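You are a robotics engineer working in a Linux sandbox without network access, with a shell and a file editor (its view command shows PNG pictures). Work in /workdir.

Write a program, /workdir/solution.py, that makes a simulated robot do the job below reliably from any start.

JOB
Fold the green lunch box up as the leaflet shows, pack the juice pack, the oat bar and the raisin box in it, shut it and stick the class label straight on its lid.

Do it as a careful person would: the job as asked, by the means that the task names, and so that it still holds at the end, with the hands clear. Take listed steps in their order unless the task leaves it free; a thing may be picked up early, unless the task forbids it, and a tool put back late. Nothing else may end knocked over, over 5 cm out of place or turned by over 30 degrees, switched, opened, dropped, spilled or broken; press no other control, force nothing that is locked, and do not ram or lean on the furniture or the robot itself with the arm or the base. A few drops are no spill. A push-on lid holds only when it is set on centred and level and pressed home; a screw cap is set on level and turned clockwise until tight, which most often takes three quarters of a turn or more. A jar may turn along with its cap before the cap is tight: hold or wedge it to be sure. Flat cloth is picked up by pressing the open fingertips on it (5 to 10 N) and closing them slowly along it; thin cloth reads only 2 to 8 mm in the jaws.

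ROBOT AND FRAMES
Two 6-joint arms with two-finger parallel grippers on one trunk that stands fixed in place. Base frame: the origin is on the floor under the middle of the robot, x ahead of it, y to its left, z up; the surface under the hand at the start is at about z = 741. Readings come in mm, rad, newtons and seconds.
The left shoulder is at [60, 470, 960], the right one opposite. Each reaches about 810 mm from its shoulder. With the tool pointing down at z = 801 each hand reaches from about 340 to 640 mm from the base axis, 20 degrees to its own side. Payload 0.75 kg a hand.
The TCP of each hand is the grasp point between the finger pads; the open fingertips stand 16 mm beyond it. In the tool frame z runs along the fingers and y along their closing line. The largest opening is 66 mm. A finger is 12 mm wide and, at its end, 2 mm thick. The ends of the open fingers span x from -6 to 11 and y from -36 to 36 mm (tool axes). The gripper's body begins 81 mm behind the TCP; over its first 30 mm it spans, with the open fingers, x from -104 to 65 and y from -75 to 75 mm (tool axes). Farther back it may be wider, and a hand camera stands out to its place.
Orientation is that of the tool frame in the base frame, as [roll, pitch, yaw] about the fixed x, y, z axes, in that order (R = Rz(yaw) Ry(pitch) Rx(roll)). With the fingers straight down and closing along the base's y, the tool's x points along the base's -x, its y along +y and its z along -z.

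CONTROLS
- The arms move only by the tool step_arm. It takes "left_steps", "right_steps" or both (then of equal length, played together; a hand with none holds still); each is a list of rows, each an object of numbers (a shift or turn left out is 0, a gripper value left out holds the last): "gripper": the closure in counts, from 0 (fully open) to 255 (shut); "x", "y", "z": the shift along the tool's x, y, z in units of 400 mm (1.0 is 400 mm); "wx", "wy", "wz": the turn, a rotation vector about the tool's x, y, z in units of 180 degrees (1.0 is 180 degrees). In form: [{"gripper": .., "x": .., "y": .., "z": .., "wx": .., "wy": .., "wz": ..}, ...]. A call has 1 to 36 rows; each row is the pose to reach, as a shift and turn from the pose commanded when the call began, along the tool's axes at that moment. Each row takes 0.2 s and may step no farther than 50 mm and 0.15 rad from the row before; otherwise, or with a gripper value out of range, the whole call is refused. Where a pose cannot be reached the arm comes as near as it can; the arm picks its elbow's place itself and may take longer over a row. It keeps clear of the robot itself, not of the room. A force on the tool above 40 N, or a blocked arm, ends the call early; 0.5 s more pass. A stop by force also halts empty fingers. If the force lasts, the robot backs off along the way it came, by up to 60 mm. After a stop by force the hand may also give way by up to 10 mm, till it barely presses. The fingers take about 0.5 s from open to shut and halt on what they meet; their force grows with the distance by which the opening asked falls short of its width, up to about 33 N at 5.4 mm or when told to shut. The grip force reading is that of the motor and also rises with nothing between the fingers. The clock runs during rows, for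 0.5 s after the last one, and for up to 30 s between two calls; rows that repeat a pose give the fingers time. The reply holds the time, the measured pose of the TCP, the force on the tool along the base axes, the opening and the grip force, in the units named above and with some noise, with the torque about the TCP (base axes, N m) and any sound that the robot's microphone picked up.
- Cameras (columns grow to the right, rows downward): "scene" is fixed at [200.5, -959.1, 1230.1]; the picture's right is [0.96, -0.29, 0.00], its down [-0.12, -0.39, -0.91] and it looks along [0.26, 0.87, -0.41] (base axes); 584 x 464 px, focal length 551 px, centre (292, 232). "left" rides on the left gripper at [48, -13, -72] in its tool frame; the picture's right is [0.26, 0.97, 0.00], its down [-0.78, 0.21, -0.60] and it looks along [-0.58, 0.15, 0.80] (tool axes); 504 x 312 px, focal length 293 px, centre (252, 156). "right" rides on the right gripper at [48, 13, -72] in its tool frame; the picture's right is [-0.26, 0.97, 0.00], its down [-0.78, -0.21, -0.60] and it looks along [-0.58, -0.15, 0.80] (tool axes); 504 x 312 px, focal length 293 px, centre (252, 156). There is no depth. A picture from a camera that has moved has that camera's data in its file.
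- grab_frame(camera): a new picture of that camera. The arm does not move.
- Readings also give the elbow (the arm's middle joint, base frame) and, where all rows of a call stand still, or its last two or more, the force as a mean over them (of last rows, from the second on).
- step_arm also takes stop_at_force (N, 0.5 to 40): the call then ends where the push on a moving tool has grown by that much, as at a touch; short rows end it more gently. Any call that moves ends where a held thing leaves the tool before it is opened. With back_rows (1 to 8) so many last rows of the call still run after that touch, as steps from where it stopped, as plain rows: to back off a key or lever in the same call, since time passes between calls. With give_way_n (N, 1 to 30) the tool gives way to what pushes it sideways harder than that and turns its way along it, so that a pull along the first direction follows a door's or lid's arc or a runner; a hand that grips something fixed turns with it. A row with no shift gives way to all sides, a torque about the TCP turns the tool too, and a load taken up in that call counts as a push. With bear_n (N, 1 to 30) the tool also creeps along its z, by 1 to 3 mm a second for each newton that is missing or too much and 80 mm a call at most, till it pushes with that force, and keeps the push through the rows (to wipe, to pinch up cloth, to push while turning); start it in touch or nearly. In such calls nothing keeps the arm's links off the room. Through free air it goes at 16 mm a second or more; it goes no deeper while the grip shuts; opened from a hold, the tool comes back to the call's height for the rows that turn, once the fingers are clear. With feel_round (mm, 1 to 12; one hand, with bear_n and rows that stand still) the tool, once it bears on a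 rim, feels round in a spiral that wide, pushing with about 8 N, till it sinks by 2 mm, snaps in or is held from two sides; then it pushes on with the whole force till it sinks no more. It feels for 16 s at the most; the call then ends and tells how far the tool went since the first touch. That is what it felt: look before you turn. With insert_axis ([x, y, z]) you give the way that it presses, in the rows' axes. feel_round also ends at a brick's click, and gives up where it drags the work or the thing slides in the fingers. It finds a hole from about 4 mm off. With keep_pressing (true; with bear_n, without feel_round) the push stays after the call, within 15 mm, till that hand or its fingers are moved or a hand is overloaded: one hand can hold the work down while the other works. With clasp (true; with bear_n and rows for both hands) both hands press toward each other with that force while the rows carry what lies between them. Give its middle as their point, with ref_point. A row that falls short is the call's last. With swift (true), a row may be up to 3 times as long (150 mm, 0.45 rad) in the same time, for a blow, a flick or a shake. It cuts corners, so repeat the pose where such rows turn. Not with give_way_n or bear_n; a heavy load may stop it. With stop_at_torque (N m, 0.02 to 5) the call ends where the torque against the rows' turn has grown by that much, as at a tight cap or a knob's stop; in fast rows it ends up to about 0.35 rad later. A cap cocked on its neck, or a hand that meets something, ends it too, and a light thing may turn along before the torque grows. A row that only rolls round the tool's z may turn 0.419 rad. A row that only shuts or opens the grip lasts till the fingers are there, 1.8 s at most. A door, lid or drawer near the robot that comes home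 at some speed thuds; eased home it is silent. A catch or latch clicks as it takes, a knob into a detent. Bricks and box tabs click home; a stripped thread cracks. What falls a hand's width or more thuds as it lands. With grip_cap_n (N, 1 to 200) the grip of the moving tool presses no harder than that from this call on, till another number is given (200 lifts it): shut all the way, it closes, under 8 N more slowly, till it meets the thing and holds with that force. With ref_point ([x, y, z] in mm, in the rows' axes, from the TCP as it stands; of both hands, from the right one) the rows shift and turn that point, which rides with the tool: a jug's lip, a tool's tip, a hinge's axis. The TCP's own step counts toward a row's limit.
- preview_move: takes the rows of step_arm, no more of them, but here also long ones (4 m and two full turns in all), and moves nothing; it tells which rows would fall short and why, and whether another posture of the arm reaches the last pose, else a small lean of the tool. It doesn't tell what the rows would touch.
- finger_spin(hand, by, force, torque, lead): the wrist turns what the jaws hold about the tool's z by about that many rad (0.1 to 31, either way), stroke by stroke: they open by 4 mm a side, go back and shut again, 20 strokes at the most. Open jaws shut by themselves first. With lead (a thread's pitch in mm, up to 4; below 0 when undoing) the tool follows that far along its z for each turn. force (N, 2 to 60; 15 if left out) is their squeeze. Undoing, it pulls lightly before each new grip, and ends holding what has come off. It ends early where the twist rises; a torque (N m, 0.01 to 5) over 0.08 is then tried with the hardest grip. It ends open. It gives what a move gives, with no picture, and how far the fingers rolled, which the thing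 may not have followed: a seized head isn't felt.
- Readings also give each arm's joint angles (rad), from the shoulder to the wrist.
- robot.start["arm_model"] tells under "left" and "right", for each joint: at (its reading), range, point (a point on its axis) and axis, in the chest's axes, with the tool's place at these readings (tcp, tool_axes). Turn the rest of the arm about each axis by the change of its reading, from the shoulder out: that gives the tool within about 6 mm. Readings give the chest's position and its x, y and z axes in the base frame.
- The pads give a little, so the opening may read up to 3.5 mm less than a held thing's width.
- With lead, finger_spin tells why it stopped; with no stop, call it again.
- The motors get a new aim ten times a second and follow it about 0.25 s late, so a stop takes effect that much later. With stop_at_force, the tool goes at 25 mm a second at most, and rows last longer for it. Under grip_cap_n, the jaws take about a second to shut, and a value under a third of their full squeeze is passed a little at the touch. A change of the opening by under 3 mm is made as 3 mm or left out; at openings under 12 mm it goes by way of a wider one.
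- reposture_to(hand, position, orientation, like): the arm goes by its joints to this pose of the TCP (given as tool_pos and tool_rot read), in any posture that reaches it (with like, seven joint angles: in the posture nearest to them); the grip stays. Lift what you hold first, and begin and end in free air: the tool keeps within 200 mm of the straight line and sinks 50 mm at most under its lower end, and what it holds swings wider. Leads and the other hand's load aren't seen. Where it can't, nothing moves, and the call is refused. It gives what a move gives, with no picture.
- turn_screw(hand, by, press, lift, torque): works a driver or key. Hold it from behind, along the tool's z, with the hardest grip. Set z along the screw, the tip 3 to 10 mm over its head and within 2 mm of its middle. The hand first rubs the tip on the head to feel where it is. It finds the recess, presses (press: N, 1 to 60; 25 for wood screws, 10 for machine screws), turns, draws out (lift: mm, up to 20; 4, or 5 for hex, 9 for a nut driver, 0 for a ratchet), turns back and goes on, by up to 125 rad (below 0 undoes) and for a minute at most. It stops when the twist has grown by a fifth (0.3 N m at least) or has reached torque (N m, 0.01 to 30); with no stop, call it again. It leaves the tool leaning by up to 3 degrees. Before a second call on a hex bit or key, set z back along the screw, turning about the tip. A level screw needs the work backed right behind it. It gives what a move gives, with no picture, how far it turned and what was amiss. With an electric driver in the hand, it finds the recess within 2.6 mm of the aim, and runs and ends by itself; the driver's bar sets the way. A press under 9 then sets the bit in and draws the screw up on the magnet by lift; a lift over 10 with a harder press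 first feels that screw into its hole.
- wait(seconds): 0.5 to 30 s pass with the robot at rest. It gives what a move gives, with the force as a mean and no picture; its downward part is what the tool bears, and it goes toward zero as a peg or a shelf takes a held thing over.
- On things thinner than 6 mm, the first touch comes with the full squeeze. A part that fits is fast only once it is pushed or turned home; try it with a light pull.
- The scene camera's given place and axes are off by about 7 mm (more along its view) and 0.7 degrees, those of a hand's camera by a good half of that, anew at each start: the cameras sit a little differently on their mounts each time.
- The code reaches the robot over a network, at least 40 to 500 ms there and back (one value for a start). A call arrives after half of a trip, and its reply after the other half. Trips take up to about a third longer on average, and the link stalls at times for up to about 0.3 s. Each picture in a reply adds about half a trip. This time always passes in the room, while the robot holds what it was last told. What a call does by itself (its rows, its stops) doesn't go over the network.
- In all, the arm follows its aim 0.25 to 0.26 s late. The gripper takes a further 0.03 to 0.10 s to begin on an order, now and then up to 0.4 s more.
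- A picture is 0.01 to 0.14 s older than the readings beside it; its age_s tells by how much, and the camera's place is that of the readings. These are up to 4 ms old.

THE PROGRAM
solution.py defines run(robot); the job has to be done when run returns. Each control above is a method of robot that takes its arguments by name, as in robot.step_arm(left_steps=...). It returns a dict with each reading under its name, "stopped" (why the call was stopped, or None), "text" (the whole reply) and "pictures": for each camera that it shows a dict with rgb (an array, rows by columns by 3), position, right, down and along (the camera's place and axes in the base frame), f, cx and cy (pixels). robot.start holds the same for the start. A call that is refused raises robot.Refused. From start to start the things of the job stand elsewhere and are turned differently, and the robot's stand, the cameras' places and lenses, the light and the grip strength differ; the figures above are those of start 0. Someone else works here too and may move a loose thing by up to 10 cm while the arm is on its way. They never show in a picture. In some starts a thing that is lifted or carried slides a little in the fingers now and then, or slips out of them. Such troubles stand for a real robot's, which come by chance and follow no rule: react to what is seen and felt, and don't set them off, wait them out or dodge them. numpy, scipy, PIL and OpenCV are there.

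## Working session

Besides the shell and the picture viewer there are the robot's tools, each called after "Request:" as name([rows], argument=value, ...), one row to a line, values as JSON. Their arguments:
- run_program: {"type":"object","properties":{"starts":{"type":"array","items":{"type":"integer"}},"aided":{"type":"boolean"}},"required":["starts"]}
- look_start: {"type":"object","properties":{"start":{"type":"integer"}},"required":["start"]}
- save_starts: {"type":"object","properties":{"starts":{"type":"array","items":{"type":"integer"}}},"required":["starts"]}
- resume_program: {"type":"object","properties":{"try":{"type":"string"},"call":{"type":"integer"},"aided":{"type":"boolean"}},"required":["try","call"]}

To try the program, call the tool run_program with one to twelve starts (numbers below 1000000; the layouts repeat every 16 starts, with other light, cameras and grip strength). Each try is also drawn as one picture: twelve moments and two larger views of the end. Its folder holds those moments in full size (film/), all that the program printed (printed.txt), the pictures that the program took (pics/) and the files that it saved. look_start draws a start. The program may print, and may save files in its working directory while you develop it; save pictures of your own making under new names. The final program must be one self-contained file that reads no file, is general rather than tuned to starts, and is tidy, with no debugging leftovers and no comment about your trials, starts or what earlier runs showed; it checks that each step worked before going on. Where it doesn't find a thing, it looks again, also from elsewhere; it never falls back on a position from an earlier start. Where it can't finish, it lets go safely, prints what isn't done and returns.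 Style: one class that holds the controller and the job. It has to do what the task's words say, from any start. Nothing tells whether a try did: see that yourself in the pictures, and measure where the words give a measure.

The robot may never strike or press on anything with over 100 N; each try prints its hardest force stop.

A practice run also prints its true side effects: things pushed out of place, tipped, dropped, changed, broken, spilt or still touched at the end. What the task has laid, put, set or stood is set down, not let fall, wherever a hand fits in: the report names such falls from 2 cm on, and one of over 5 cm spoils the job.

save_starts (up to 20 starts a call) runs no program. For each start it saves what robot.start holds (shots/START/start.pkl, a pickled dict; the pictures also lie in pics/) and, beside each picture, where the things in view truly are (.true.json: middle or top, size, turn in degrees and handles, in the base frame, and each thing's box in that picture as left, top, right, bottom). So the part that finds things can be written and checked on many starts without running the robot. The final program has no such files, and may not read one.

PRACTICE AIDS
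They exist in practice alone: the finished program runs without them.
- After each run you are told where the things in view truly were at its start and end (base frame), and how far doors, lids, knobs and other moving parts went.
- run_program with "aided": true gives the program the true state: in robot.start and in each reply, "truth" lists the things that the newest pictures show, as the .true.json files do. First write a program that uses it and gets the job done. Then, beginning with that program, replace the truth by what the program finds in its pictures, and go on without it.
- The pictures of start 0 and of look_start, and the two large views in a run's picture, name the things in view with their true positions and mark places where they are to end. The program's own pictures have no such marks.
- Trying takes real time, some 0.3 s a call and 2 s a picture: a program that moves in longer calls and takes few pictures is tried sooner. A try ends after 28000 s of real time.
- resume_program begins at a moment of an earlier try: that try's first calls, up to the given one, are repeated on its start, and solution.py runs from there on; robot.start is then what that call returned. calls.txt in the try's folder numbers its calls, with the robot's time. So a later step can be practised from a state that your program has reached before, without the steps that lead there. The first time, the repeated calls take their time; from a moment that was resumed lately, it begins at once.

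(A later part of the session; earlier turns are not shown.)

```bash
cd /workdir; ls runs | tail -30; cat runs/074_start0/out.txt; ls runs/074_start0 runs/074_start0/film
```

```text
046_start12
047_start12
048_start12
049_start12
050_start12
051_start12
052_start12
053_start12
054_start12
055_start12
056_start12
057_start12
058_start12
059_start12
060_start12
061_start12
062_start12
063_start12
064_start12
065_start12
068_start0
068_start12
068_start13
068_start2
069_start13
070_start0
071_start0
072_start0
073_start0
074_start0
obs0 228 sr ok 149/159 mv 1 -0  | d[-6.1 -2.2 -0.4] -1.0 t0 
DO 228 t543 lock the left wall rolling r 22 -1 @432 -20 -39 r584/-89
  mv 229 err [-0.3  0.4  1. ] F [  6. -11.   2.] w 30/30.2 0 p0 [ 0 -1  0  0 -1  0] -+----
  mv 230 err [-1.5  0.3  1. ] F [-6. 14. -3.] w 0/1.7 33 p0 [ 1 -3  4 -1 -7  2] --++--
  mv 231 err [3.2 1.5 1.8] F [-1. -8.  3.] w 0/1.7 33 p0 [-3 -3 -1 -3 -4 -4] -+-++-
curl t552 232 w1.7 box [-2. -0.] 0 0 fr=63.6 ba=56.7 lfe=86.7 lbe=86.1 lo=84.5 lt=35.7 li=19.3 rfe=73.4 rbe=66.0 [-1. -8.  3.]
== MARK curl 232 t 551.5 cpu 1
  mv 233 err [-2.9  0.6  3.9] F [-0. -9.  4.] w 8/7.8 0 p0 [ 4 -6  3  8 -1 -5] -+-++-
  mv 234 err [-2.1 -0.2  0.2] F [-1. -3.  6.] w 8/8.1 1 p3 [ 3 -5  1  9  0 -7] -++-0-
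  mv 235 err [-1.5 -0.1  0.2] F [1. 2. 5.] w 17/17.4 2 p3 [ 1 -5  3 12 -2 -1] +++--+
  mv 236 err [-1.8  0.9  3.2] F [ 1.  8. -0.] w 25/26.1 1 p3 [  3 -10   0   5  -3   2] +-+--+
  mv 237 err [-0.6  0.2 -0.2] F [ 1. -0.  7.] w 25/26.1 0 p5 [ 1 -8 -1  8 -5  7] +++-0+
  mv 238 err [-3.   0.3  2.8] F [-1.  1. -0.] w 31/31.3 1 p5 [  3 -15   0   9  -8   4] +----+
  mv 239 err [-2.7  0.7  1.6] F [ 1. -8.  9.] w 31/31.9 4 p7 [  5 -13  -7   0  -4   7] ++0-++
  mv 240 err [-2.6  1.2  1.2] F [ 2. -6.  6.] w 33/30.7 0 p7 [  2 -12  -7   1  -7   8] ++--++
slack t561 241 w30.7 box [2. 1.] 0 0 fr=63.6 ba=57.7 lfe=95.5 lbe=95.2 lo=90.3 lt=53.5 li=40.7 rfe=73.2 rbe=66.0 [ 2. -6.  6.]
  mv 242 err [3.2 2.2 2.3] F [-0. 12.  0.] w 5/5.2 0 p7 [ -8 -15  -6   1  -9  -5] +-+--+
  mv 243 err [ 2.4  0.3 -1.1] F [-0.  1.  8.] w 5/5.2 0 p9 [ -4 -13  -5  -6  -7  -1] +++00+
  mv 244 err [ 0.3 -2.5 -5.3] F [-0. -0.  6.] w 5/5.5 0 p9 [ 1 -8 -2  0 -6  0] -++++-
  mv 245 err [ 0.  -3.3 -6.9] F [ 0.  2. -2.] w 66/66.1 0 p9 [ 0 -5 -3  8 -1 -4] +----+
  mv 246 err [ -0.6  -6.1 -10.9] F [ 4. -9.  2.] w 66/65.8 0 p9 [ 1 -2  2  1 -1 -1] ++--++
swap t568 247 w65.8 box [32. 24.] 20 0 fr=63.5 ba=58.8 lfe=74.2 lbe=67.2 lo=42.7 lt=29.8 li=32.6 rfe=73.1 rbe=65.7 [ 4. -9.  2.]
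  mv 248 err [-0.4 -4.1 -9.7] F [-3. 11. -4.] w 46/46.1 0 p9 [ 3  1 -6 -9  1  7] --++--
  mv 249 err [  1.2  -5.9 -10.7] F [-1.  0.  3.] w 42/41.2 0 p9 [ 1 -1  0 -7 -2  2] -+++--
  mv 250 err [ 0.7 -5.1 -8.2] F [ 1. -9.  6.] w 33/32.8 2 p9 [ 1 -4 -1 -6  1  0] ++---+
push t572 251 w32.8 box [39. 25.] 19 0 fr=63.4 ba=58.7 lfe=69.9 lbe=67.2 lo=35.6 lt=31.6 li=33.6 rfe=73.1 rbe=65.7 [ 1. -9.  6.]
  mv 252 err [8.8 6.8 9.4] F [ 3. -4. 17.] w 0/16.5 30 p9 [-11 -24 -17 -21  -3 -43] ++---+
squeeze t574 253 w16.5 box [39. 11.] 10 0 fr=63.4 ba=58.5 lfe=69.9 lbe=67.2 lo=47.7 lt=35.6 li=21.4 rfe=73.1 rbe=65.7 [ 3. -4. 17.]
== MARK squeeze 253 t 574.5 cpu 1
wait t585 255 w16.5 box [39. 11.] 10 0 fr=63.4 ba=58.5 lfe=69.9 lbe=67.2 lo=47.8 lt=35.6 li=21.4 rfe=73.1 rbe=65.7 [ 3. -5. 18.]
wait t596 257 w16.5 box [39. 11.] 10 0 fr=63.4 ba=58.5 lfe=69.9 lbe=67.2 lo=47.9 lt=35.6 li=21.4 rfe=73.1 rbe=65.7 [ 3. -3. 18.]
wait t607 259 w16.2 box [39. 11.] 10 0 fr=63.4 ba=58.5 lfe=69.9 lbe=67.2 lo=47.9 lt=35.6 li=21.4 rfe=73.1 rbe=65.7 [ 4. -5. 16.]
wait t618 261 w16.2 box [39. 11.] 9 0 fr=63.4 ba=58.5 lfe=69.9 lbe=67.2 lo=48.0 lt=35.6 li=21.4 rfe=73.1 rbe=65.7 [ 3. -3. 16.]
== MARK end 261 t 617.8 cpu 2
runs/074_start0:
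calls.txt
film
film.png
log.pkl
out.txt
pics
printed.txt
solution.py

runs/074_start0/film:
00_515s.png
01_543s.png
02_543s.png
03_552s.png
04_561s.png
05_569s.png
06_575s.png
07_585s.png
08_596s.png
09_607s.png
10_618s.png
11_618s.png
```

View /workdir/runs/074_start0/film.png

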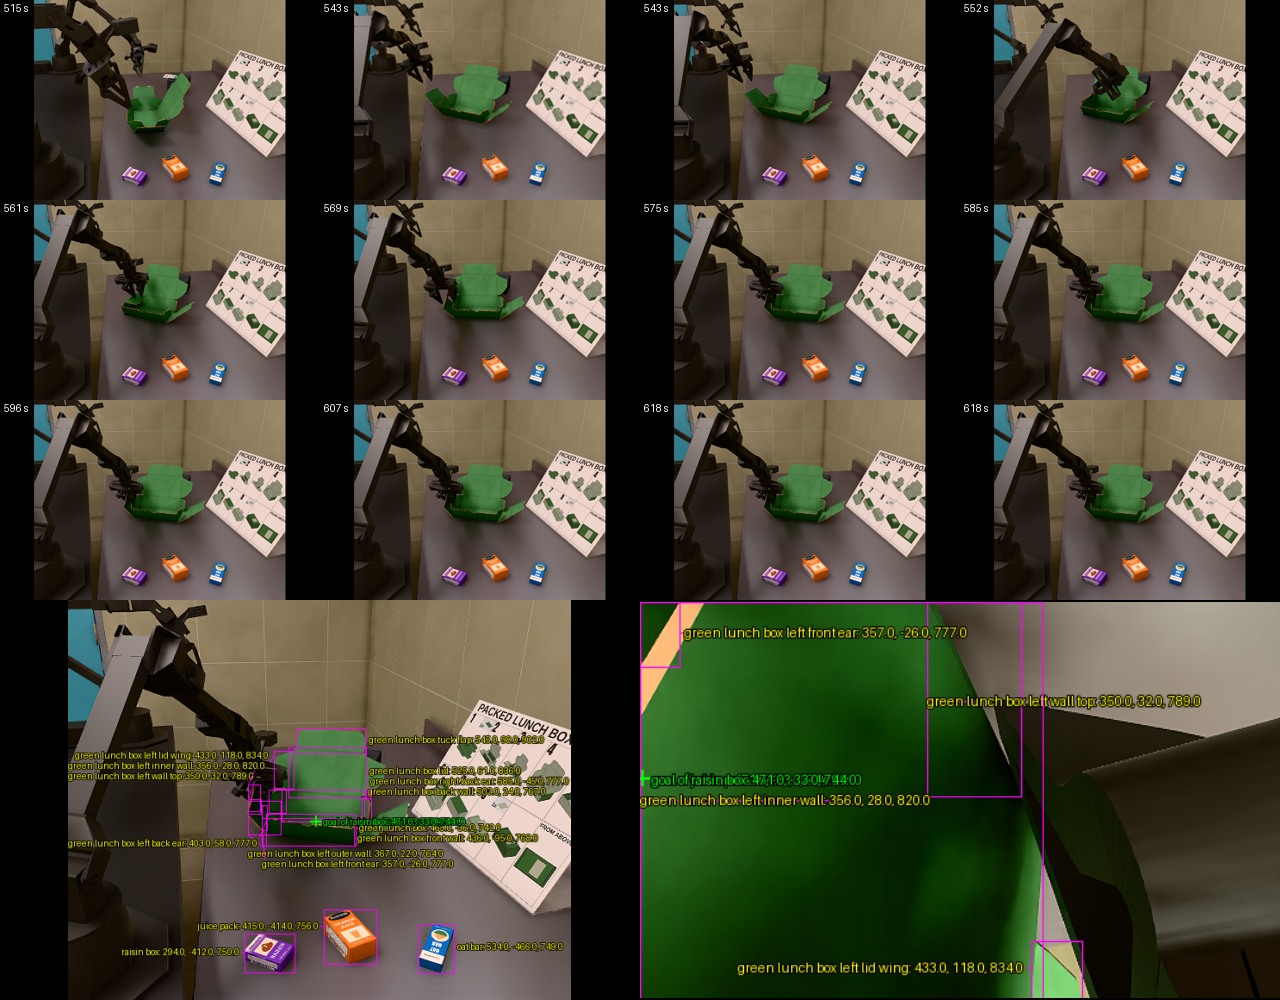

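```bash
cd /workdir; cat runs/065_start12/out.txt | head -60; ls runs/065_start12/film; cat runs/070_start0/out.txt | cut -c1-180 | tail -40
```

```text
start z34.9 lid8 292 w8.5 box [ 0. -5.] -1 1 fr=79.6 ba=79.7 lfe=90.0 lbe=90.0 lo=90.5 lt=55.6 li=122.8 [-1. -2. 12.]
ease z27.1 lid9 294 w12.8 box [ -3. -10.] 0 0 fr=79.9 ba=80.0 lfe=89.9 lbe=89.9 lo=90.4 lt=53.1 li=120.1 [1. 4. 1.]
shut z28.1 lid9 296 w8.0 box [  3. -12.] 0 2 fr=80.1 ba=80.2 lfe=89.9 lbe=89.9 lo=90.5 lt=57.4 li=122.0 [ 2.  4. -6.]
push z26.7 lid9 298 w8.0 box [  3. -13.] -1 1 fr=80.3 ba=80.3 lfe=89.9 lbe=89.9 lo=90.4 lt=58.6 li=120.9 [-1. -3. 19.]
lean94 z26.5 lid9 301 w8.2 box [  3. -13.] -1 0 fr=80.9 ba=81.0 lfe=89.9 lbe=89.9 lo=90.4 lt=61.4 li=118.2 [ 1. -2. 17.]
lean97 z26.3 lid9 303 w8.8 box [  3. -13.] -1 0 fr=81.3 ba=81.3 lfe=90.0 lbe=90.0 lo=90.4 lt=63.7 li=116.1 [-2. -3. 15.]
lean101 z25.9 lid9 305 w10.0 box [  3. -13.] -1 0 fr=81.6 ba=81.6 lfe=90.0 lbe=90.0 lo=90.4 lt=66.8 li=113.2 [-3. -2. 16.]
lean104 z25.6 lid9 307 w12.0 box [  3. -13.] 0 0 fr=82.0 ba=82.1 lfe=90.0 lbe=90.0 lo=90.5 lt=72.1 li=108.1 [-2. -0. 15.]
lean108 z25.6 lid9 309 w14.5 box [  3. -13.] 0 0 fr=82.5 ba=82.5 lfe=90.0 lbe=90.0 lo=90.5 lt=77.3 li=103.0 [-2. -1. 17.]
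  ! 310 heard: click, click
lean111 z24.9 lid8 311 w16.5 box [  3. -13.] 0 0 fr=83.2 ba=83.2 lfe=90.0 lbe=90.0 lo=90.5 lt=81.6 li=98.8 [-4. -3. 16.]
lean115 z24.3 lid7 313 w19.2 box [  3. -13.] 0 0 fr=83.8 ba=83.6 lfe=90.0 lbe=90.0 lo=90.5 lt=84.5 li=96.0 [-4. -3. 16.]
lean118 z23.8 lid6 315 w22.0 box [  4. -14.] 0 0 fr=84.4 ba=84.0 lfe=90.0 lbe=90.0 lo=90.5 lt=88.6 li=91.9 [-4. -3. 16.]
ease z33.3 lid7 317 w41.8 box [  3. -13.] 0 3 fr=87.4 ba=86.9 lfe=89.4 lbe=89.4 lo=89.5 lt=87.4 li=91.9 [ 2.  1. -6.]
== MARK end 317 t 686.4 cpu 2
00_612s.png
01_613s.png
02_615s.png
03_616s.png
04_618s.png
05_636s.png
06_644s.png
07_660s.png
08_668s.png
09_676s.png
10_687s.png
11_687s.png
DO 664 t1627 slide the box sliding r [67 67] 28 0 -1 @375 -161 -94 r441/-139
obs87 670 sr ok 136/144 mv 2 -0 lfe:74 | d[ 2.8 -6.2  0.4] -0.2 t0 rfe=72
obs88 674 sl ok 115/120 mv 1 0  | d[ 1.8 -5.5  0.4] -0.3 t0 lbe=65 lw=-12
DO 674 t1646 fold the left outer creasing l 94 -6 -10 -1 @375 -105 -105 r655/-43
obs89 679 sl ok 116/119 mv 30 3  | d[ 1.9 -5.4  0.4] -0.3 t0 lfe=71 li=78 lw=-12
== MARK s679 679 t 1661.2 cpu 104
obs90 682 sl ok 126/129 mv 1 -0  | d[ 1.3 -5.7  0.4] -0.2 t0 lfe=71 lw=-12
DO 682 t1663 fold the left outer creasing l 94 -6 -10 -1 @371 -135 -102 r680/-39
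obs91 687 sl ok 124/127 mv 31 3  | d[ 1.3 -5.2  0.4] 0.1 t0 fr=66 lw=-12
== MARK s687 687 t 1678.0 cpu 104
obs92 691 sr ok 134/139 mv 0 -0 lbe:71 | d[ 1.5 -5.2  0.3] 0.3 t0 lbe=68 rfe=72 rbe=65
DO 691 t1690 slide the box sliding r [68 68] 28 0 -1 @368 -165 -99 r433/-144
obs93 697 sr ok 129/136 mv 3 -1  | d[ 2.2 -5.5  0.3] -0.2 t0 lbe=68 li=78 rfe=72
obs94 701 sl ok 113/118 mv 1 0  | d[ 1.2 -4.8  0.3] -0.4 t0 lbe=68 lw=-12
DO 701 t1710 fold the left outer creasing l 94 -6 -10 -1 @367 -109 -110 r656/-47
obs95 706 sl ok 117/123 mv 29 3  | d[ 1.6 -5.4  0.3] 0.3 t0 lbe=68 li=78 lw=-12
== MARK s706 706 t 1725.5 cpu 110
obs96 709 sl ok 129/135 mv 1 -0  | d[ 1.1 -5.8  0.3] 0.4 t0 lbe=68
DO 709 t1727 fold the left outer creasing l 94 -6 -10 -1 @361 -139 -106 r679/-43
obs97 714 sl ok 127/134 mv 29 3  | d[ 1.9 -4.9  0.3] 0.0 t0 lbe=68 li=78 lw=-12
== MARK s714 714 t 1742.5 cpu 111
obs98 718 sr ok 107/114 mv 0 -0  | d[ 1.6 -4.5  0.3] 0.3 t0 lbe=68 lw=-12 rfe=72 rbe=65
DO 718 t1757 drag the box dragging r 30 1 @357 -167 -103 r424/-149
obs99 724 sr ok 106/111 mv 15 -1 lbe:68 | d[ 1.7 -5.6  0.3] 0.5 t0 li=78 lw=-12 rfe=72 rbe=65
obs100 728 sl ok 121/125 mv 1 0  | d[ 1.2 -5.7  0.3] 0.4 t0 li=78 lw=-12
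DO 728 t1775 fold the left outer creasing l 94 -6 -10 -1 @365 -121 -103 r665/-41
obs101 733 sl ok 120/123 mv 35 3  | d[ 1.2 -5.1  0.3] 0.1 t0 fr=66 li=78 lw=-12
== MARK s733 733 t 1785.8 cpu 116
obs102 737 sr ok 107/110 mv 1 -0  | d[ 0.6 -4.8  0.3] 0.3 t0 fr=66 lw=-12 rfe=72 rbe=65
DO 737 t1801 drag the box dragging r 30 1 @360 -156 -100 r434/-147
obs103 743 sr ok 108/112 mv 11 -1  | d[ 1.6 -5.5  0.4] 0.7 t0 li=78 lw=-12 rbe=65
obs104 747 sl ok 119/122 mv 1 0  | d[ 1.1 -5.1  0.4] 0.5 t0 li=78 lw=-12
DO 747 t1819 fold the left outer creasing l 94 -6 -10 -1 @381 -107 -101 r660/-40
obs105 752 sl ok 120/122 mv 29 3  | d[ 1.1 -5.1  0.4] 0.1 t0 li=78 lw=-12
== MARK s752 752 t 1834.0 cpu 121
obs106 755 sl ok 127/129 mv 1 -0  | d[ 0.3 -5.5  0.4] 0.3 t0 li=78 lw=-12
DO 755 t1836 fold the left outer creasing l 94 -6 -10 -1 @380 -136 -97 r686/-35
obs107 760 sl ok 134/138 mv 37 4  | d[ 0.1 -5.6  0.4] -0.1 t0 lbe=64 li=78 lw=-12
== MARK s760 760 t 1846.6 cpu 122
== MARK end 760 t 1846.6 cpu 122
```

```bash
cd /workdir; cat dev/lay.py | head -40; ls /tmp/*.png | head -40; nproc; python3 -c "import mujoco" 
```

```text
import sys,json,glob; sys.path.insert(0,'/workdir/dev')
from lib0 import *
HALF=np.array([(0,-101),(5.5,-102.5),(9.5,-106.5),(11,-112.8),(96.5,-112.7),(96.5,-110.6),(120.7,-109.1),(145.6,-95.2),(145.7,-61.5),(141,-56.7),(96.5,-57.9),(96.5,-56),(158.5,-55.3),(158.5,-51.5),(221,-48.3),(221.2,48.1),(158.5,51.3),(158.5,55.2),(96.5,56.1),(96.5,58.3),(141,56.6),(145.9,61.5),(146,94.8),(120.9,108.9),(96.5,110.7),(96.5,113.4),(88.5,113.9),(88.5,115.6),(102.1,120.5),(112.3,128),(122.8,139),(136.9,160.6),(136.9,194.8),(88.6,212.2),(88.5,219),(82.8,219),(82.6,254.1),(77,264.9),(65.8,271.3),(0,271.3)])
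OUT=np.r_[HALF,(HALF*[-1,1])[::-1]]
TAB=[(-7,135),(31,279),(54,147),(14,157),(-1,120),(55,105),(12,164),(12,133),(52,226),(14,145),(54,136),(4,115),(15,194),(0,219),(-13,119),(12,211)]
def things(i):
    T={}
    for f in glob.glob(f'/workdir/shots/{i}/pics/*.true.json'):
        for t in json.load(open(f))['things']: T[t['name']]=t
    return T
if __name__=='__main__':
    ims=[]
    for i in range(16):
        T=things(i); im=np.full((290,480,3),255,np.uint8)
        px=lambda P:np.int32([[(1100-p[1])/4,(1000-p[0])/4] for p in P])
        def poly(P,t,col): cv2.polylines(im,[px((Rz(t['yaw'])[:2,:2]@np.array(P).T).T+t['centre'][:2])],True,col)
        rect=lambda a,b:np.array([(-a,-b),(a,-b),(a,b),(-a,b)])/2
        b=T['green lunch box']; poly(OUT,b,(0,140,0)); poly(rect(196,108),b,(0,140,0))
        for n,c in (('juice pack',(0,120,255)),('oat bar',(255,0,0)),('raisin box',(160,0,160)),('class label',(0,0,255))):
            if n in T: poly(rect(*T[n]['size'][:2]),T[n],c)
        l=T['class label']; poly(rect(120,118)+[0,42.4],l,(0,0,0))
        cv2.polylines(im,[px([(170,590),(170,-590),(-100,-590),(-100,590)])],True,(80,80,80))
        a,d=TAB[i]; n=Rz(a)[:2,0];t=Rz(a)[:2,1];e=b['centre'][:2]-n*d
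        for k in (0,490): cv2.polylines(im,[px([e+n*k-t*900,e+n*k+t*900])],False,(150,150,150))
        for y in (470,-470):
            for r in (3,300,550): cv2.circle(im,tuple(map(int,px([(60,y)])[0])),r//4,(200,200,255))
        cv2.putText(im,str(i),(5,20),0,.7,(0,0,0)); im[0]=0;im[:,0]=0; ims.append(im)
        print(i,[(k[:3],v['centre'][:2],v['yaw']) for k,v in T.items() if not k.startswith('green')])
    cv2.imwrite('/tmp/m.png',np.vstack([np.hstack(ims[k:k+4]) for k in range(0,16,4)]))
/tmp/l.png
/tmp/m.png
/tmp/m2.png
2
```

```bash
cd /workdir; cat > /tmp/lay2.py <<'E'
import sys,pickle,os; sys.path.insert(0,'/workdir/dev')
from lay import *
ims=[]
for i in range(48):
    T=things(i); im=np.full((170,260,3),255,np.uint8); S=8
    px=lambda P:np.int32([[(1100-p[1])/S,(1150-p[0])/S] for p in P])
    def poly(P,t,col): cv2.polylines(im,[px((Rz(t['yaw'])[:2,:2]@np.array(P).T).T+t['centre'][:2])],True,col)
    rect=lambda a,b:np.array([(-a,-b),(a,-b),(a,b),(-a,b)])/2
    b=T['green lunch box']; poly(OUT,b,(0,140,0)); poly(rect(196,108),b,(0,140,0))
    for n,c in (('juice pack',(0,120,255)),('oat bar',(255,0,0)),('raisin box',(160,0,160)),('class label',(0,0,255))):
        if n in T: poly(rect(*T[n]['size'][:2]),T[n],c)
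    if 'class label' in T: l=T['class label']; poly(rect(120,118)+[0,42.4],l,(0,0,0))
    f=f'/workdir/shots/{i}/things.pkl'
    if os.path.exists(f):
        c,P=pickle.load(open(f,'rb'))['leaflet']; q=(c@P[:3,:3].T+P[:3,3])[:,:2]; cv2.polylines(im,[cv2.convexHull(px(q))],True,(150,100,0))
    cv2.polylines(im,[px([(170,590),(170,-590),(-100,-590),(-100,590)])],True,(80,80,80))
    for y in (470,-470):
        for r in (8,620): cv2.circle(im,tuple(map(int,px([(60,y)])[0])),r//S,(200,200,255))
    cv2.putText(im,str(i),(5,20),0,.5,(0,0,0)); im[0]=0;im[:,0]=0; ims.append(im)
cv2.imwrite('/tmp/m.png',np.vstack([np.hstack(ims[k:k+6]) for k in range(0,48,6)]))
E
python3 /tmp/lay2.py
```

```text
(no output)
```

View /tmp/m.png

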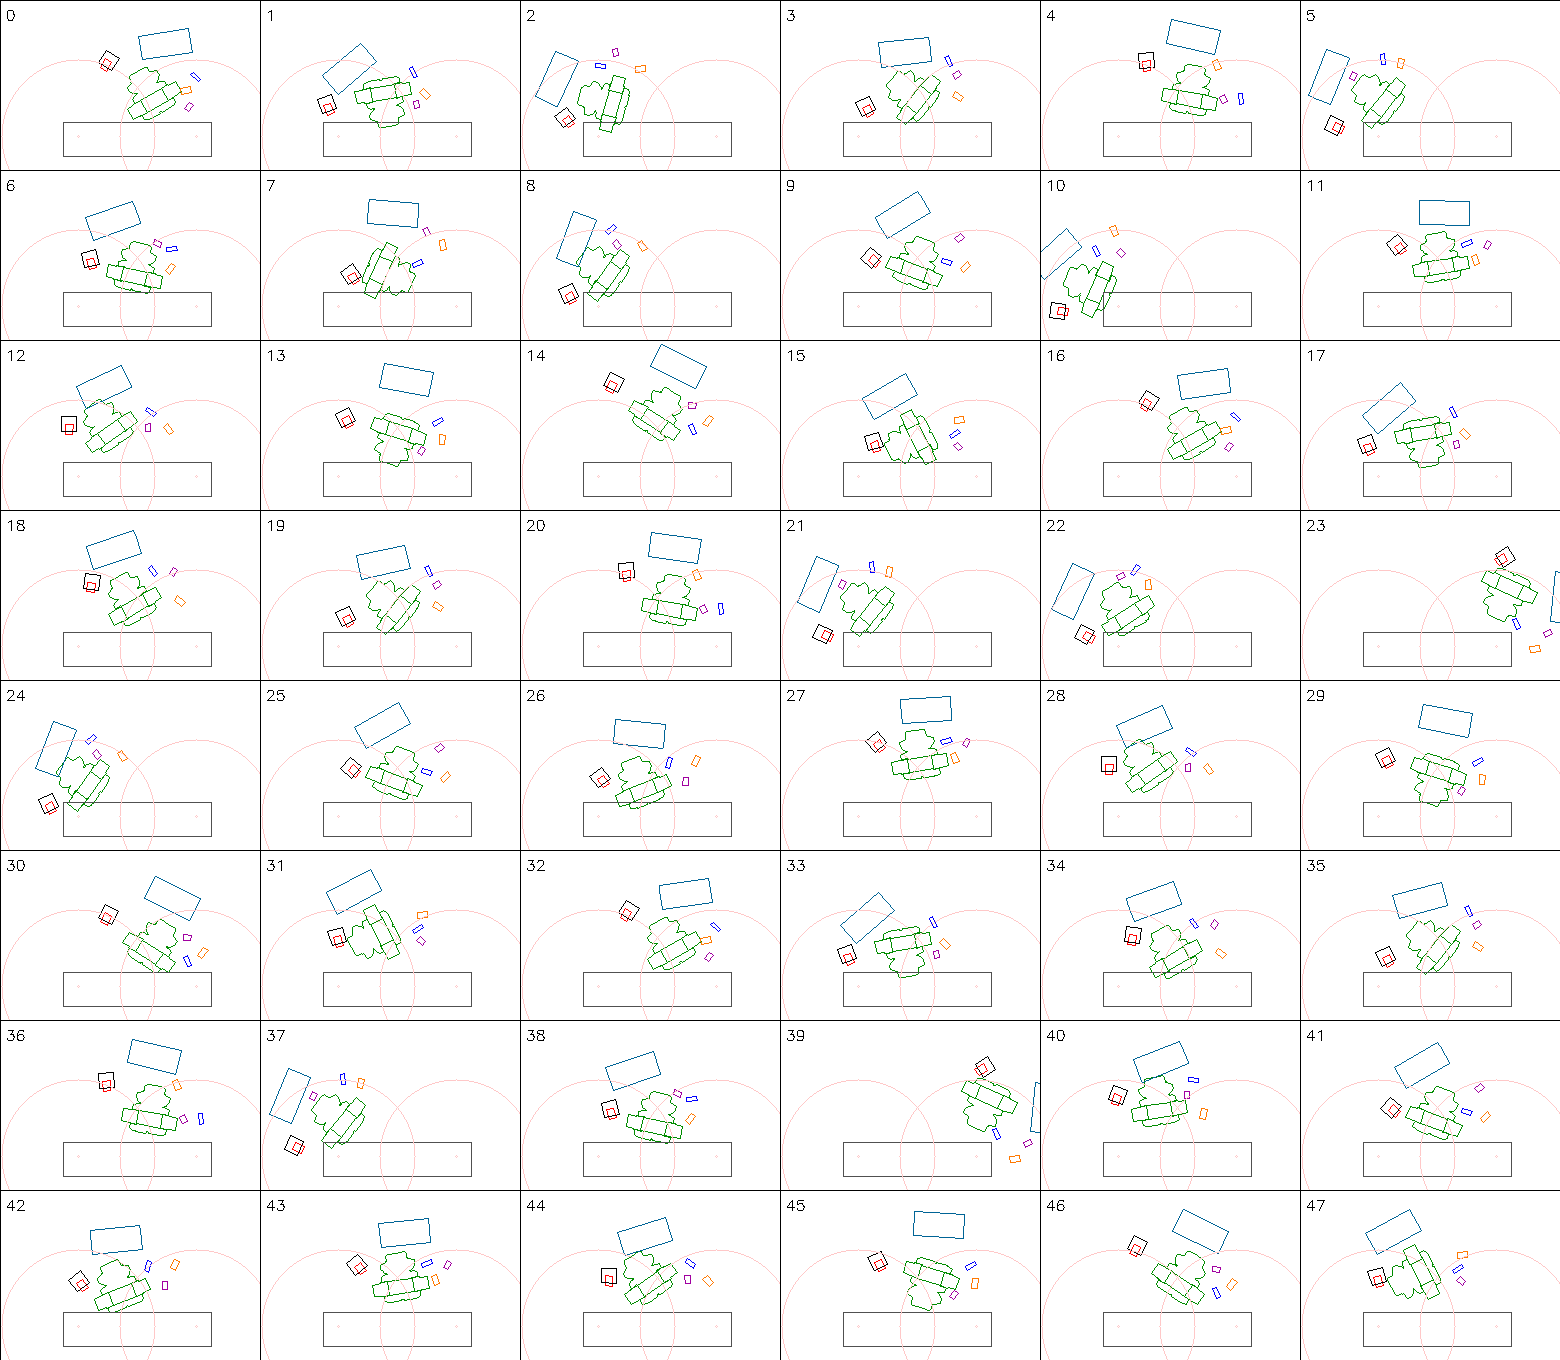

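```bash
cd /workdir; cat > /tmp/x.py <<'E'
def track(j,ways,most=16,**how):
    """force feedback on the height, both ways"""
    for w in ways:
        j.insist([w],push=max(j.push,0.01),**how)
        high=apply(j.tool(),TIP)[2]-apply(w[0],TIP)[2]
        q=j.posture(j.hand); soft=apply(j.tool(),TIP)[2]-apply(j.forward(j.hand,q+j.give(q)),TIP)[2]
        if abs(high)>2.5: j.insist([w],push=float(np.clip(j.push+high/soft,0.01,most)))
E
cat > /tmp/b.py <<'E'
def test(j):
    j.cheat=True; j.verbose=1
    def S(tag): st(j,tag+' t%.0f'%j.reply['t'],'front','back','left o','left t','left i')
    x=-1; pitch,flip=j.variant['pitch'],j.variant['flip']
    names=['left outer','left top','left inner']; inner=names[-1]
    keys=through((85,38,17,0),(85,56,24,25),(88,56,36,55),(88,57,57,107),spacing=14)
    legs=j.grip_legs(inner,(221*x,0),90-x*(90+pitch),flip,[j.pose_of(inner,dict(zip(names,k))) for k in keys],keys[:,3],depth=22)
    at=j.across(names[0],0,flip,x*pitch,j.footing())
    def on(slope,s): return vec(-4,62)+polar(s,180+slope)+polar(1.5,90+slope)
    track(j,legs['lead'],swing=5); S('slack'); j.mark('hook')
    track(j,[at(on(22,36),95,0,OUTER)],stride=10); S('shut')
    track(j,[at(on(22,37),127,0)],swing=5); S('turn')
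    track(j,[at(on(22,37),127,OPEN,INNER)],stride=7); S('open')
    track(j,[at(on(22,37),86,OPEN,INNER)],swing=5); S('back')
    for sl,s in ((25,39),(40,43),(55,45)):
        track(j,[at(on(sl,s),88,4-on(sl,s)[0],INNER)],stride=6); S('push')
    j.mark('push')
    j.insist([at(vec(-3.4,18),90,0)],stride=8,dwell=3,push=j.push); S('squeeze'); j.mark('squeeze')
    j.verbose=0
    for k in range(8):
        j.insist([at(vec(-4,18),90,16),at(vec(-4,18),90,0)],dwell=2,push=6); S('cycle')
E
cat /tmp/t.py /tmp/x.py /tmp/b.py | python3 dev/build.py 074_start0 curl
```

```text
resume 074_start0 232
```

Request:
resume_program(try="074_start0", call=232, aided=true)

```text
start 0: the program ran to its end; ended at 608 s after 56 calls; force stops 0; side effects: lunch box left inner is still touched; picture: runs/075_start0/film.png
truly, at the start (base frame, mm): green lunch box middle [346.0, -134.0, 742.0], turned -60.0 degrees; juice pack middle [426.0, -389.0, 756.0], turned 12.0 degrees; green lunch box inside top [350.0, -132.0, 744.0], turned -60.0 degrees; oat bar middle [534.0, -466.0, 749.0], turned 138.0 degrees; raisin box middle [294.0, -412.0, 750.0], turned 49.0 degrees; class label middle [629.0, 252.0, 816.0], turned -122.0 degrees; green lunch box left outer wall middle [282.0, -24.0, 742.0], turned to -0.0 degrees (shut 90.0, open 0.0); green lunch box left wall top middle [266.0, 4.0, 742.0], turned to 0.0 degrees (shut 90.0, open 0.0); green lunch box left inner wall middle [250.0, 32.0, 742.0], turned to 0.0 degrees (shut 90.0, open 0.0); green lunch box left front ear middle [216.0, -72.0, 742.0], turned to -0.0 degrees (shut 90.0, open 0.0); green lunch box left back ear middle [358.0, 9.0, 742.0], turned to 0.0 degrees (shut 90.0, open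 0.0); green lunch box front wall middle [274.0, -176.0, 742.0], turned to 0.0 degrees (shut 90.0, open 0.0); green lunch box back wall middle [418.0, -93.0, 742.0], turned to -0.0 degrees (shut 90.0, open 0.0); green lunch box left lid wing middle [435.0, 42.0, 742.0], turned to 0.0 degrees (shut 90.0, open 0.0); green lunch box right front ear middle [335.0, -278.0, 742.0], turned to -0.0 degrees (shut 90.0, open 0.0); green lunch box lid middle [489.0, -52.0, 742.0], turned to -0.0 degrees (shut 90.0, open 0.0)
truly, at the end (base frame, mm): green lunch box middle [419.0, -16.0, 742.0], turned -37.0 degrees; juice pack middle [415.0, -414.0, 756.0], turned 12.0 degrees; green lunch box inside top [421.0, -13.0, 744.0], turned -37.0 degrees; oat bar middle [534.0, -466.0, 749.0], turned 138.0 degrees; raisin box middle [294.0, -412.0, 750.0], turned 49.0 degrees; class label middle [629.0, 252.0, 816.0], turned -122.0 degrees; green lunch box left outer wall middle [322.0, 58.0, 759.0], turned to 34.7 degrees (shut 90.0, open 0.0); green lunch box left front ear middle [308.0, 9.0, 777.0], turned to 70.3 degrees (shut 90.0, open 0.0); green lunch box left back ear middle [366.0, 86.0, 777.0], turned to 68.3 degrees (shut 90.0, open 0.0); green lunch box left wall top middle [301.0, 74.0, 778.0], turned to 26.6 degrees (shut 90.0, open 0.0); green lunch box left inner wall middle [306.0, 70.0, 809.0], turned to 44.5 degrees (shut 90.0, open 0.0); green lunch box front wall middle [378.0, -70.0, 767.0], turned to 61.0 degrees (shut 90.0, open 0.0); green lunch box back wall middle [461.0, 39.0, 767.0], turned to 58.8 degrees (shut 90.0, open 0.0); green lunch box left lid wing middle [404.0, 142.0, 834.0], turned to -12.7 degrees (shut 90.0, open 0.0); green lunch box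 lid middle [487.0, 73.0, 836.0], turned to -1.0 degrees (shut 90.0, open 0.0); green lunch box right front ear middle [471.0, -115.0, 777.0], turned to 73.2 degrees (shut 90.0, open 0.0)
truly, parts that move: green lunch box left outer wall turns from 90 (shut) to 0 (open) degrees: -0 at the start, -0 to 90.6 on the way, 34.7 at the end; green lunch box left wall top turns from 90 (shut) to 0 (open) degrees: 0 at the start, 0 to 56.3 on the way, 26.6 at the end; green lunch box left inner wall turns from 90 (shut) to 0 (open) degrees: 0 at the start, 0 to 87.4 on the way, 44.5 at the end; green lunch box left front ear turns from 90 (shut) to 0 (open) degrees: -0 at the start, -0 to 96.4 on the way, 70.3 at the end; green lunch box left back ear turns from 90 (shut) to 0 (open) degrees: 0 at the start, 0 to 96.1 on the way, 68.3 at the end; green lunch box front wall turns from 90 (shut) to 0 (open) degrees: 0 at the start, 0 to 64.2 on the way, 61 at the end; green lunch box back wall turns from 90 (shut) to 0 (open) degrees: -0 at the start, -0 to 58.8 on the way, 58.8 at the end; green lunch box left lid wing turns from 90 (shut) to 0 (open) degrees: 0 at the start, -12.7 to 0 on the way, -12.7 at the end
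```

```bash
cd /workdir; dev/o.sh | grep -v cycle | sed 's/rfe.*rbe=[0-9.]* //'
```

```text
# 075_start0
  mv 233 err [-2.7  0.6  3.5] F [ -2. -10.   4.] w 10/9.9 1 p0
  mv 234 err [-1.5 -0.2  0.3] F [-3. -8.  6.] w 10/10.1 2 p2
  mv 235 err [-2.1 -0.2  1.4] F [ -3. -10.   6.] w 15/15.4 2 p2
  mv 236 err [-3.   0.8  2.1] F [ 0.  6. -2.] w 19/18.8 1 p2
  mv 237 err [-2.7  1.8  4.1] F [ 1. 11. -2.] w 23/23.2 1 p2
  mv 238 err [-2.   2.1  2. ] F [0. 4. 8.] w 23/23.2 2 p5
  mv 239 err [-2.5  0.4  0.9] F [ 2. 12. -1.] w 26/26.7 1 p5
  mv 240 err [-3.2  1.   3.9] F [1. 9. 0.] w 29/29.9 1 p5
  mv 241 err [-2.7 -0.5 -1.8] F [-2. -2.  8.] w 29/30.2 2 p8
  mv 242 err [-4.  -0.7 -0.3] F [-0. 10.  0.] w 31/29.9 1 p8
  mv 243 err [-2.3 -1.5  0.5] F [0. 3. 3.] w 32/33.1 1 p8
  mv 244 err [-0.5  0.4  3.1] F [ 0. -1.  1.] w 33/33.1 1 p8
  mv 245 err [-0.1 -0.3 -0.9] F [ 1.  3. 10.] w 33/33.1 0 p11
slack t566 246 w33.1 box [ 2. -1.] 0 0 fr=63.6 ba=58.4 lfe=90.6 lbe=90.7 lo=89.2 lt=38.9 li=87.4 [ 1.  3. 10.]
== MARK hook 246 t 565.7 cpu 1
  mv 247 err [ 3.8 -4.4 -9.8] F [-1. 13. -3.] w 0/0.0 26 p11
  mv 248 err [ 1.9 -0.3 -0.9] F [ 0.  2. -4.] w 0/0.0 26 p3
shut t568 249 w0.0 box [-13.  -5.] 0 0 fr=63.6 ba=58.8 lfe=85.7 lbe=85.1 lo=82.5 lt=40.9 li=75.4 [ 0.  2. -4.]
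  mv 250 err [ 1.7 -1.7 -3.8] F [-1. -9.  2.] w 0/0.0 26 p3
  mv 251 err [ 1.  -0.9 -1.3] F [-1.  2. -6.] w 0/0.0 26 p0
turn t571 252 w0.0 box [-16.  -4.] 0 0 fr=63.6 ba=58.8 lfe=74.7 lbe=68.5 lo=51.2 lt=28.5 li=45.6 [-1.  2. -6.]
  mv 253 err [ 0.2 -0.5 -1.5] F [ 0.  8. -5.] w 66/65.5 0 p0
open t574 254 w65.5 box [-16.  -4.] 0 0 fr=63.6 ba=58.8 lfe=74.7 lbe=68.5 lo=51.2 lt=28.5 li=45.6 [ 0.  8. -5.]
  mv 255 err [-1.1 -0.7 -0.8] F [ 1. -9.  2.] w 66/65.5 0 p0
back t577 256 w65.5 box [-16.  -5.] 0 0 fr=63.6 ba=58.8 lfe=74.6 lbe=68.4 lo=33.7 lt=24.0 li=37.8 [ 1. -9.  2.]
  mv 257 err [-0.7  0.2 -0.2] F [-1. 12. -5.] w 44/44.1 0 p0
push t578 258 w44.1 box [-16.  -5.] 0 0 fr=63.6 ba=58.8 lfe=74.6 lbe=68.4 lo=39.8 lt=24.0 li=37.8 [-1. 12. -5.]
  mv 259 err [-1.1  0.8  1. ] F [0. 0. 3.] w 42/44.1 0 p0
push t580 260 w44.1 box [-16.  -5.] 0 0 fr=63.6 ba=58.8 lfe=74.6 lbe=68.4 lo=39.8 lt=24.0 li=37.8 [0. 0. 3.]
  mv 261 err [-0.1 -0.1  0.3] F [ 2. -9.  3.] w 35/35.4 0 p0
push t581 262 w35.4 box [-16.  -5.] 0 0 fr=63.6 ba=58.8 lfe=74.6 lbe=68.4 lo=39.8 lt=24.0 li=37.8 [ 2. -9.  3.]
== MARK push 262 t 580.8 cpu 1
  mv 263 err [-0.4  1.9  1.4] F [ 2. -6.  2.] w 0/0.0 24 p0
squeeze t583 264 w0.0 box [-16.  -5.] 0 0 fr=63.6 ba=58.8 lfe=74.6 lbe=68.4 lo=39.6 lt=24.0 li=37.8 [ 2. -6.  2.]
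== MARK squeeze 264 t 583.2 cpu 1
== MARK end 288 t 608.1 cpu 2
```

```bash
cd /workdir; grep -v '^obs' runs/071_start0/out.txt | cut -c1-150 | head -50; echo; grep -v '^obs' runs/072_start0/out.txt | grep -v ' mv ' | cut -c1-150| head -40; grep -l 'ba=1[2-4][0-9]' runs/*/out.txt runs/*/printed.txt
```

```text
DO 66 t120 fold <locals> r 62 35 25 1 @357 -131 -60 r450/-109
160 70 w23.2 box [-1. 65.] 0 0 fr=65.0 lfe=0.1 lo=0.0 rfe=0.0 ro=0.0 [ 0. 10. -3.]
rest 73 w66.1 box [-1. 19.] 1 0 fr=57.6 lfe=0.1 rfe=0.0 [-1.  1. -5.]
later 77 w66.1 box [-4. -7.] 0 0 fr=57.6 lfe=0.1 rfe=0.0 [ 0.  1. -5.]
DO 80 t153 fold <locals> r 38 35 25 1 @381 -121 -59 r474/-106
175 84 w25.5 box [-4. 64.] 3 0 fr=68.9 lfe=0.1 lo=0.0 rfe=0.0 ro=0.0 [ 1. -0.  8.]
rest 87 w65.8 box [-2. 20.] 3 0 fr=58.8 lfe=0.1 rfe=0.0 [ 0.  1. -6.]
later 91 w65.8 box [-4. -6.] 1 0 fr=58.8 lfe=0.1 rfe=0.0 [-0.  0. -6.]
DO 94 t187 fold <locals> r 38 35 25 1 @405 -109 -57 r499/-103
190 98 w25.8 box [-5. 68.] 1 0 fr=67.9 lfe=0.1 lo=0.0 rfe=0.0 ro=0.0 [ 3. -0. 19.]
rest 101 w66.1 box [-2. 19.] 3 0 fr=59.6 lfe=0.1 rfe=0.0 [-0.  1. -6.]
later 105 w66.1 box [-4. -6.] 1 0 fr=59.6 lfe=0.1 rfe=0.0 [-1.  0. -6.]
== MARK end 105 t 218.7 cpu 6

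DO 66 t120 fold <locals> r 62 35 25 1 @357 -131 -60 r450/-109
132 70 w2.6 box [-2.  1.] 0 1 fr=128.3 ba=0.5 lfe=0.1 lbe=0.2 rfe=0.0 rbe=0.5 [ 1. -9.  4.]
160 72 w3.5 box [-3.  9.] -1 0 fr=141.4 lfe=-7.4 lo=0.0 rfe=-7.4 ro=0.0 [  3. -15.  28.]
160 75 w4.1 box [-3.  9.] -1 0 fr=144.2 lfe=-16.4 lo=0.0 rfe=-16.4 ro=0.0 [  3. -10.  26.]
rest 78 w66.1 box [-3. -0.] 1 0 fr=80.5 lfe=-3.4 rfe=-3.4 [-0.  1. -5.]
DO 83 t140 fold <locals> r 38 35 25 1 @362 -128 -60 r456/-108
132 87 w2.3 box [-3. -3.] 0 1 fr=130.4 ba=0.5 lfe=-3.4 lbe=0.2 rfe=-3.4 rbe=0.6 [  0. -11.   4.]
  ! 88 stopped in row 8 (right hand): the force on the tool passed its limit at 40 N (the readings are from after the
test:1580 perform:1530 perform:889 act:1528 act:1578 move:1517 move:353 drive:328 Setback('stopped in row 8 (right hand): the force on the tool passed
== MARK end 88 t 150.2 cpu 3
```

```bash
cd /workdir; cat > /tmp/b.py <<'E'
def test(j):
    j.cheat=True; j.verbose=1
    def S(tag): st(j,tag+' t%.0f'%j.reply['t'],'front w','back w','left o','left t','left i','left f','left b')
    def S(tag):
        j.snap('scene'); T=j.robot.truth; b=T['green lunch box']
        print(tag,j.robot.n,'t%.0f w%.1f'%(j.reply['t'],j.width()),'box',apply(inv(j.footing()),vec(*b['centre']))[:2].round(),round(wrap(b['yaw']-j.state[YAW])),b['tilt'],*['%s=%.0f'%(abbr(n),T[TN[n]]['now']) for n in ('front','back','left front ear','left back ear','left outer','left top','left inner')])
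    x=-1; pitch,flip=j.variant['pitch'],j.variant['flip']
    names=['left outer','left top','left inner']; inner=names[-1]
    keys=through((85,38,17,0),(85,56,24,25),(87,54,36,100),spacing=25)
    legs=j.grip_legs(inner,(221*x,0),90-x*(90+pitch),flip,[j.pose_of(inner,dict(zip(names,k))) for k in keys],keys[:,3],depth=22)
    at=j.across(names[0],0,flip,x*pitch,j.footing())
    def on(slope,s): return vec(-4,62)+polar(s,180+slope)+polar(1.5,90+slope)
    j.verbose=0; track(j,legs['lead'],swing=5); S('slack p%.0f'%j.push); j.mark('slack'); j.verbose=1
    w=j.opening[j.hand]; d=vec(-w/2,0)
    track(j,[at(on(-1,35)+d,77,0)],stride=10,dwell=1); S('shut')
    d=d-(6,0)
    track(j,[at(on(0,35)+d,106,0)],swing=5); S('turn')
    d=d-(33,0)
    track(j,[at(on(3,35)+d,106,OPEN,INNER)],stride=10,dwell=1); S('open')
    track(j,[at(on(8,35)+d,82,OPEN,INNER)],swing=5); S('back'); j.mark('back')
    track(j,[at(on(18,38)+d,86,OPEN,INNER)],swing=5); S('hook')
    d=d+(11,0)
    for sl,s in ((22,40),(40,44),(55,46)):
        track(j,[at(on(sl,s)+d,88,4-on(sl,s)[0],INNER)],stride=6); S('push')
    j.mark('push')
    j.insist([at(vec(-3.4,18)+d,90,0)],stride=8,dwell=3,push=j.push); S('squeeze'); j.mark('squeeze')
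    j.verbose=0
    for k in range(8):
        if j.width()>5: j.insist([at(vec(-4,18)+d,90,j.width()+6),at(vec(-4,18)+d,90,0)],dwell=2,push=6); S('cycle')
E
cat /tmp/t.py /tmp/x.py /tmp/b.py | python3 dev/build.py 074_start0 curl
```

```text
resume 074_start0 232
```

Request:
resume_program(try="074_start0", call=232, aided=true)

```text
start 0: the program ran to its end; ended at 610 s after 56 calls; force stops 0; side effects: lunch box left side is still touched; lunch box left inner is still touched; picture: runs/076_start0/film.png
truly, at the start (base frame, mm): green lunch box middle [346.0, -134.0, 742.0], turned -60.0 degrees; juice pack middle [426.0, -389.0, 756.0], turned 12.0 degrees; green lunch box inside top [350.0, -132.0, 744.0], turned -60.0 degrees; oat bar middle [534.0, -466.0, 749.0], turned 138.0 degrees; raisin box middle [294.0, -412.0, 750.0], turned 49.0 degrees; class label middle [629.0, 252.0, 816.0], turned -122.0 degrees; green lunch box left outer wall middle [282.0, -24.0, 742.0], turned to -0.0 degrees (shut 90.0, open 0.0); green lunch box left wall top middle [266.0, 4.0, 742.0], turned to 0.0 degrees (shut 90.0, open 0.0); green lunch box left inner wall middle [250.0, 32.0, 742.0], turned to 0.0 degrees (shut 90.0, open 0.0); green lunch box left front ear middle [216.0, -72.0, 742.0], turned to -0.0 degrees (shut 90.0, open 0.0); green lunch box left back ear middle [358.0, 9.0, 742.0], turned to 0.0 degrees (shut 90.0, open 0.0); green lunch box front wall middle [274.0, -176.0, 742.0], turned to 0.0 degrees (shut 90.0, open 0.0); green lunch box back wall middle [418.0, -93.0, 742.0], turned to -0.0 degrees (shut 90.0, open 0.0); green lunch box left lid wing middle [435.0, 42.0, 742.0], turned to 0.0 degrees (shut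 90.0, open 0.0); green lunch box right front ear middle [335.0, -278.0, 742.0], turned to -0.0 degrees (shut 90.0, open 0.0); green lunch box lid middle [489.0, -52.0, 742.0], turned to -0.0 degrees (shut 90.0, open 0.0)
truly, at the end (base frame, mm): green lunch box middle [454.0, -43.0, 742.0], turned -39.0 degrees; juice pack middle [415.0, -414.0, 756.0], turned 12.0 degrees; green lunch box inside top [456.0, -40.0, 744.0], turned -39.0 degrees; oat bar middle [534.0, -466.0, 749.0], turned 138.0 degrees; raisin box middle [294.0, -412.0, 750.0], turned 49.0 degrees; class label middle [629.0, 252.0, 816.0], turned -122.0 degrees; green lunch box left wall top middle [378.0, 18.0, 803.0], turned to 33.2 degrees (shut 90.0, open 0.0); green lunch box left inner wall middle [393.0, 6.0, 783.0], turned to 110.5 degrees (shut 90.0, open 0.0); green lunch box left outer wall middle [377.0, 19.0, 772.0], turned to 89.2 degrees (shut 90.0, open 0.0); green lunch box left front ear middle [352.0, -17.0, 777.0], turned to 89.1 degrees (shut 90.0, open 0.0); green lunch box back wall middle [496.0, 9.0, 768.0], turned to 62.5 degrees (shut 90.0, open 0.0); green lunch box left lid wing middle [440.0, 110.0, 838.0], turned to -12.7 degrees (shut 90.0, open 0.0); green lunch box front wall middle [412.0, -94.0, 768.0], turned to 64.8 degrees (shut 90.0, open 0.0); green lunch box lid middle [520.0, 39.0, 840.0], turned to -0.8 degrees (shut 90.0, open 0.0); green lunch box tuck flap middle [544.0, 68.0, 908.0], turned to -0.0 degrees (shut 90.0, open 0.0); green lunch box right front ear middle [504.0, -142.0, 777.0], turned to 72.9 degrees (shut 90.0, open 0.0)
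truly, parts that move: green lunch box left outer wall turns from 90 (shut) to 0 (open) degrees: -0 at the start, -0 to 90.5 on the way, 89.2 at the end; green lunch box left wall top turns from 90 (shut) to 0 (open) degrees: 0 at the start, 0 to 57.3 on the way, 33.2 at the end; green lunch box left inner wall turns from 90 (shut) to 0 (open) degrees: 0 at the start, 0 to 111.5 on the way, 110.5 at the end; green lunch box left front ear turns from 90 (shut) to 0 (open) degrees: -0 at the start, -0 to 95.7 on the way, 89.1 at the end; green lunch box left back ear turns from 90 (shut) to 0 (open) degrees: 0 at the start, 0 to 95.6 on the way, 89.1 at the end; green lunch box front wall turns from 90 (shut) to 0 (open) degrees: 0 at the start, 0 to 64.8 on the way, 64.8 at the end; green lunch box back wall turns from 90 (shut) to 0 (open) degrees: -0 at the start, -0 to 62.5 on the way, 62.5 at the end; green lunch box left lid wing turns from 90 (shut) to 0 (open) degrees: 0 at the start, -12.7 to 0 on the way, -12.7 at the end
```

```bash
cd /workdir; dev/o.sh
```

```text
# 076_start0
slack p6 243 t564 w31.0 box [4. 1.] 0 0 fr=64 ba=58 lfe=91 lbe=92 lo=88 lt=52 li=42
== MARK slack 243 t 563.8 cpu 1
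  mv 244 err [ 0.2 -0.8 -1.4] F [-3. 12. -1.] w 0/0.0 26 p6
shut 245 t566 w0.0 box [15. -7.] 2 0 fr=64 ba=58 lfe=91 lbe=92 lo=88 lt=52 li=43
  mv 246 err [-1.8 -2.9 -4. ] F [-2. -8.  4.] w 0/0.0 26 p6
  mv 247 err [-1.1 -2.  -1.5] F [-1.  1. -3.] w 0/0.0 26 p3
turn 248 t568 w0.0 box [18. -8.] 2 0 fr=64 ba=59 lfe=92 lbe=92 lo=88 lt=52 li=43
  mv 249 err [-1.8  0.4  0.4] F [-1.  6. -3.] w 66/65.5 0 p3
open 250 t571 w65.5 box [33. -6.] 3 0 fr=64 ba=59 lfe=92 lbe=92 lo=89 lt=52 li=42
  mv 251 err [-1.  -1.3 -2. ] F [  1. -10.   4.] w 66/65.8 0 p3
back 252 t573 w65.8 box [36. -7.] 3 0 fr=64 ba=59 lfe=89 lbe=90 lo=87 lt=52 li=47
== MARK back 252 t 572.7 cpu 1
  mv 253 err [-1.9 -0.5 -1.4] F [-1.  1.  3.] w 66/65.8 0 p3
hook 254 t574 w65.8 box [36. -7.] 3 0 fr=64 ba=59 lfe=92 lbe=92 lo=89 lt=52 li=56
  mv 255 err [-2.7 -0.6 -1.2] F [-0.  2.  4.] w 46/46.1 2 p3
push 256 t576 w46.1 box [36. -7.] 2 0 fr=64 ba=59 lfe=89 lbe=90 lo=88 lt=52 li=68
  mv 257 err [-1.5  1.   1.6] F [ 0. -0.  6.] w 43/45.8 0 p3
push 258 t577 w45.8 box [36. -7.] 2 0 fr=64 ba=60 lfe=89 lbe=89 lo=88 lt=52 li=84
  ! 259 stopped in row 2 (right hand): the held thing left the tool
  mv 259 err [0.2 3.7 7.2] F [-0.  3.  2.] w 36/37.4 3 p0
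  mv 260 err [1.6 2.4 7. ] F [ 1. -5.  4.] w 36/35.7 2 p3
  mv 261 err [1.4 2.3 7. ] F [1. 0. 5.] w 36/35.7 2 p8
push 262 t581 w35.7 box [38. -8.] 1 0 fr=64 ba=60 lfe=90 lbe=90 lo=89 lt=52 li=104
== MARK push 262 t 581.3 cpu 1
  mv 263 err [ 9.2  5.1 13.3] F [  1. -11.  15.] w 0/29.9 30 p8
squeeze 264 t584 w29.9 box [38. -6.] 0 0 fr=64 ba=61 lfe=90 lbe=90 lo=90 lt=52 li=110
== MARK squeeze 264 t 583.7 cpu 1
cycle 267 t587 w29.0 box [36. -4.] 0 0 fr=64 ba=61 lfe=90 lbe=90 lo=90 lt=52 li=111
cycle 270 t590 w28.1 box [31. -5.] 0 0 fr=64 ba=61 lfe=90 lbe=90 lo=90 lt=52 li=112
cycle 273 t594 w27.8 box [31. -5.] -1 0 fr=64 ba=62 lfe=89 lbe=89 lo=89 lt=52 li=111
cycle 276 t597 w27.5 box [31. -5.] 0 0 fr=64 ba=62 lfe=89 lbe=89 lo=89 lt=52 li=110
cycle 279 t600 w27.3 box [30. -5.] 0 0 fr=64 ba=62 lfe=89 lbe=89 lo=89 lt=52 li=110
cycle 282 t603 w26.7 box [31. -5.] 0 0 fr=65 ba=62 lfe=89 lbe=89 lo=89 lt=52 li=110
cycle 285 t606 w26.1 box [31. -5.] 0 0 fr=65 ba=62 lfe=89 lbe=89 lo=89 lt=52 li=110
cycle 288 t609 w25.8 box [31. -4.] 0 0 fr=65 ba=62 lfe=89 lbe=89 lo=89 lt=52 li=110
== MARK end 288 t 609.4 cpu 2
```

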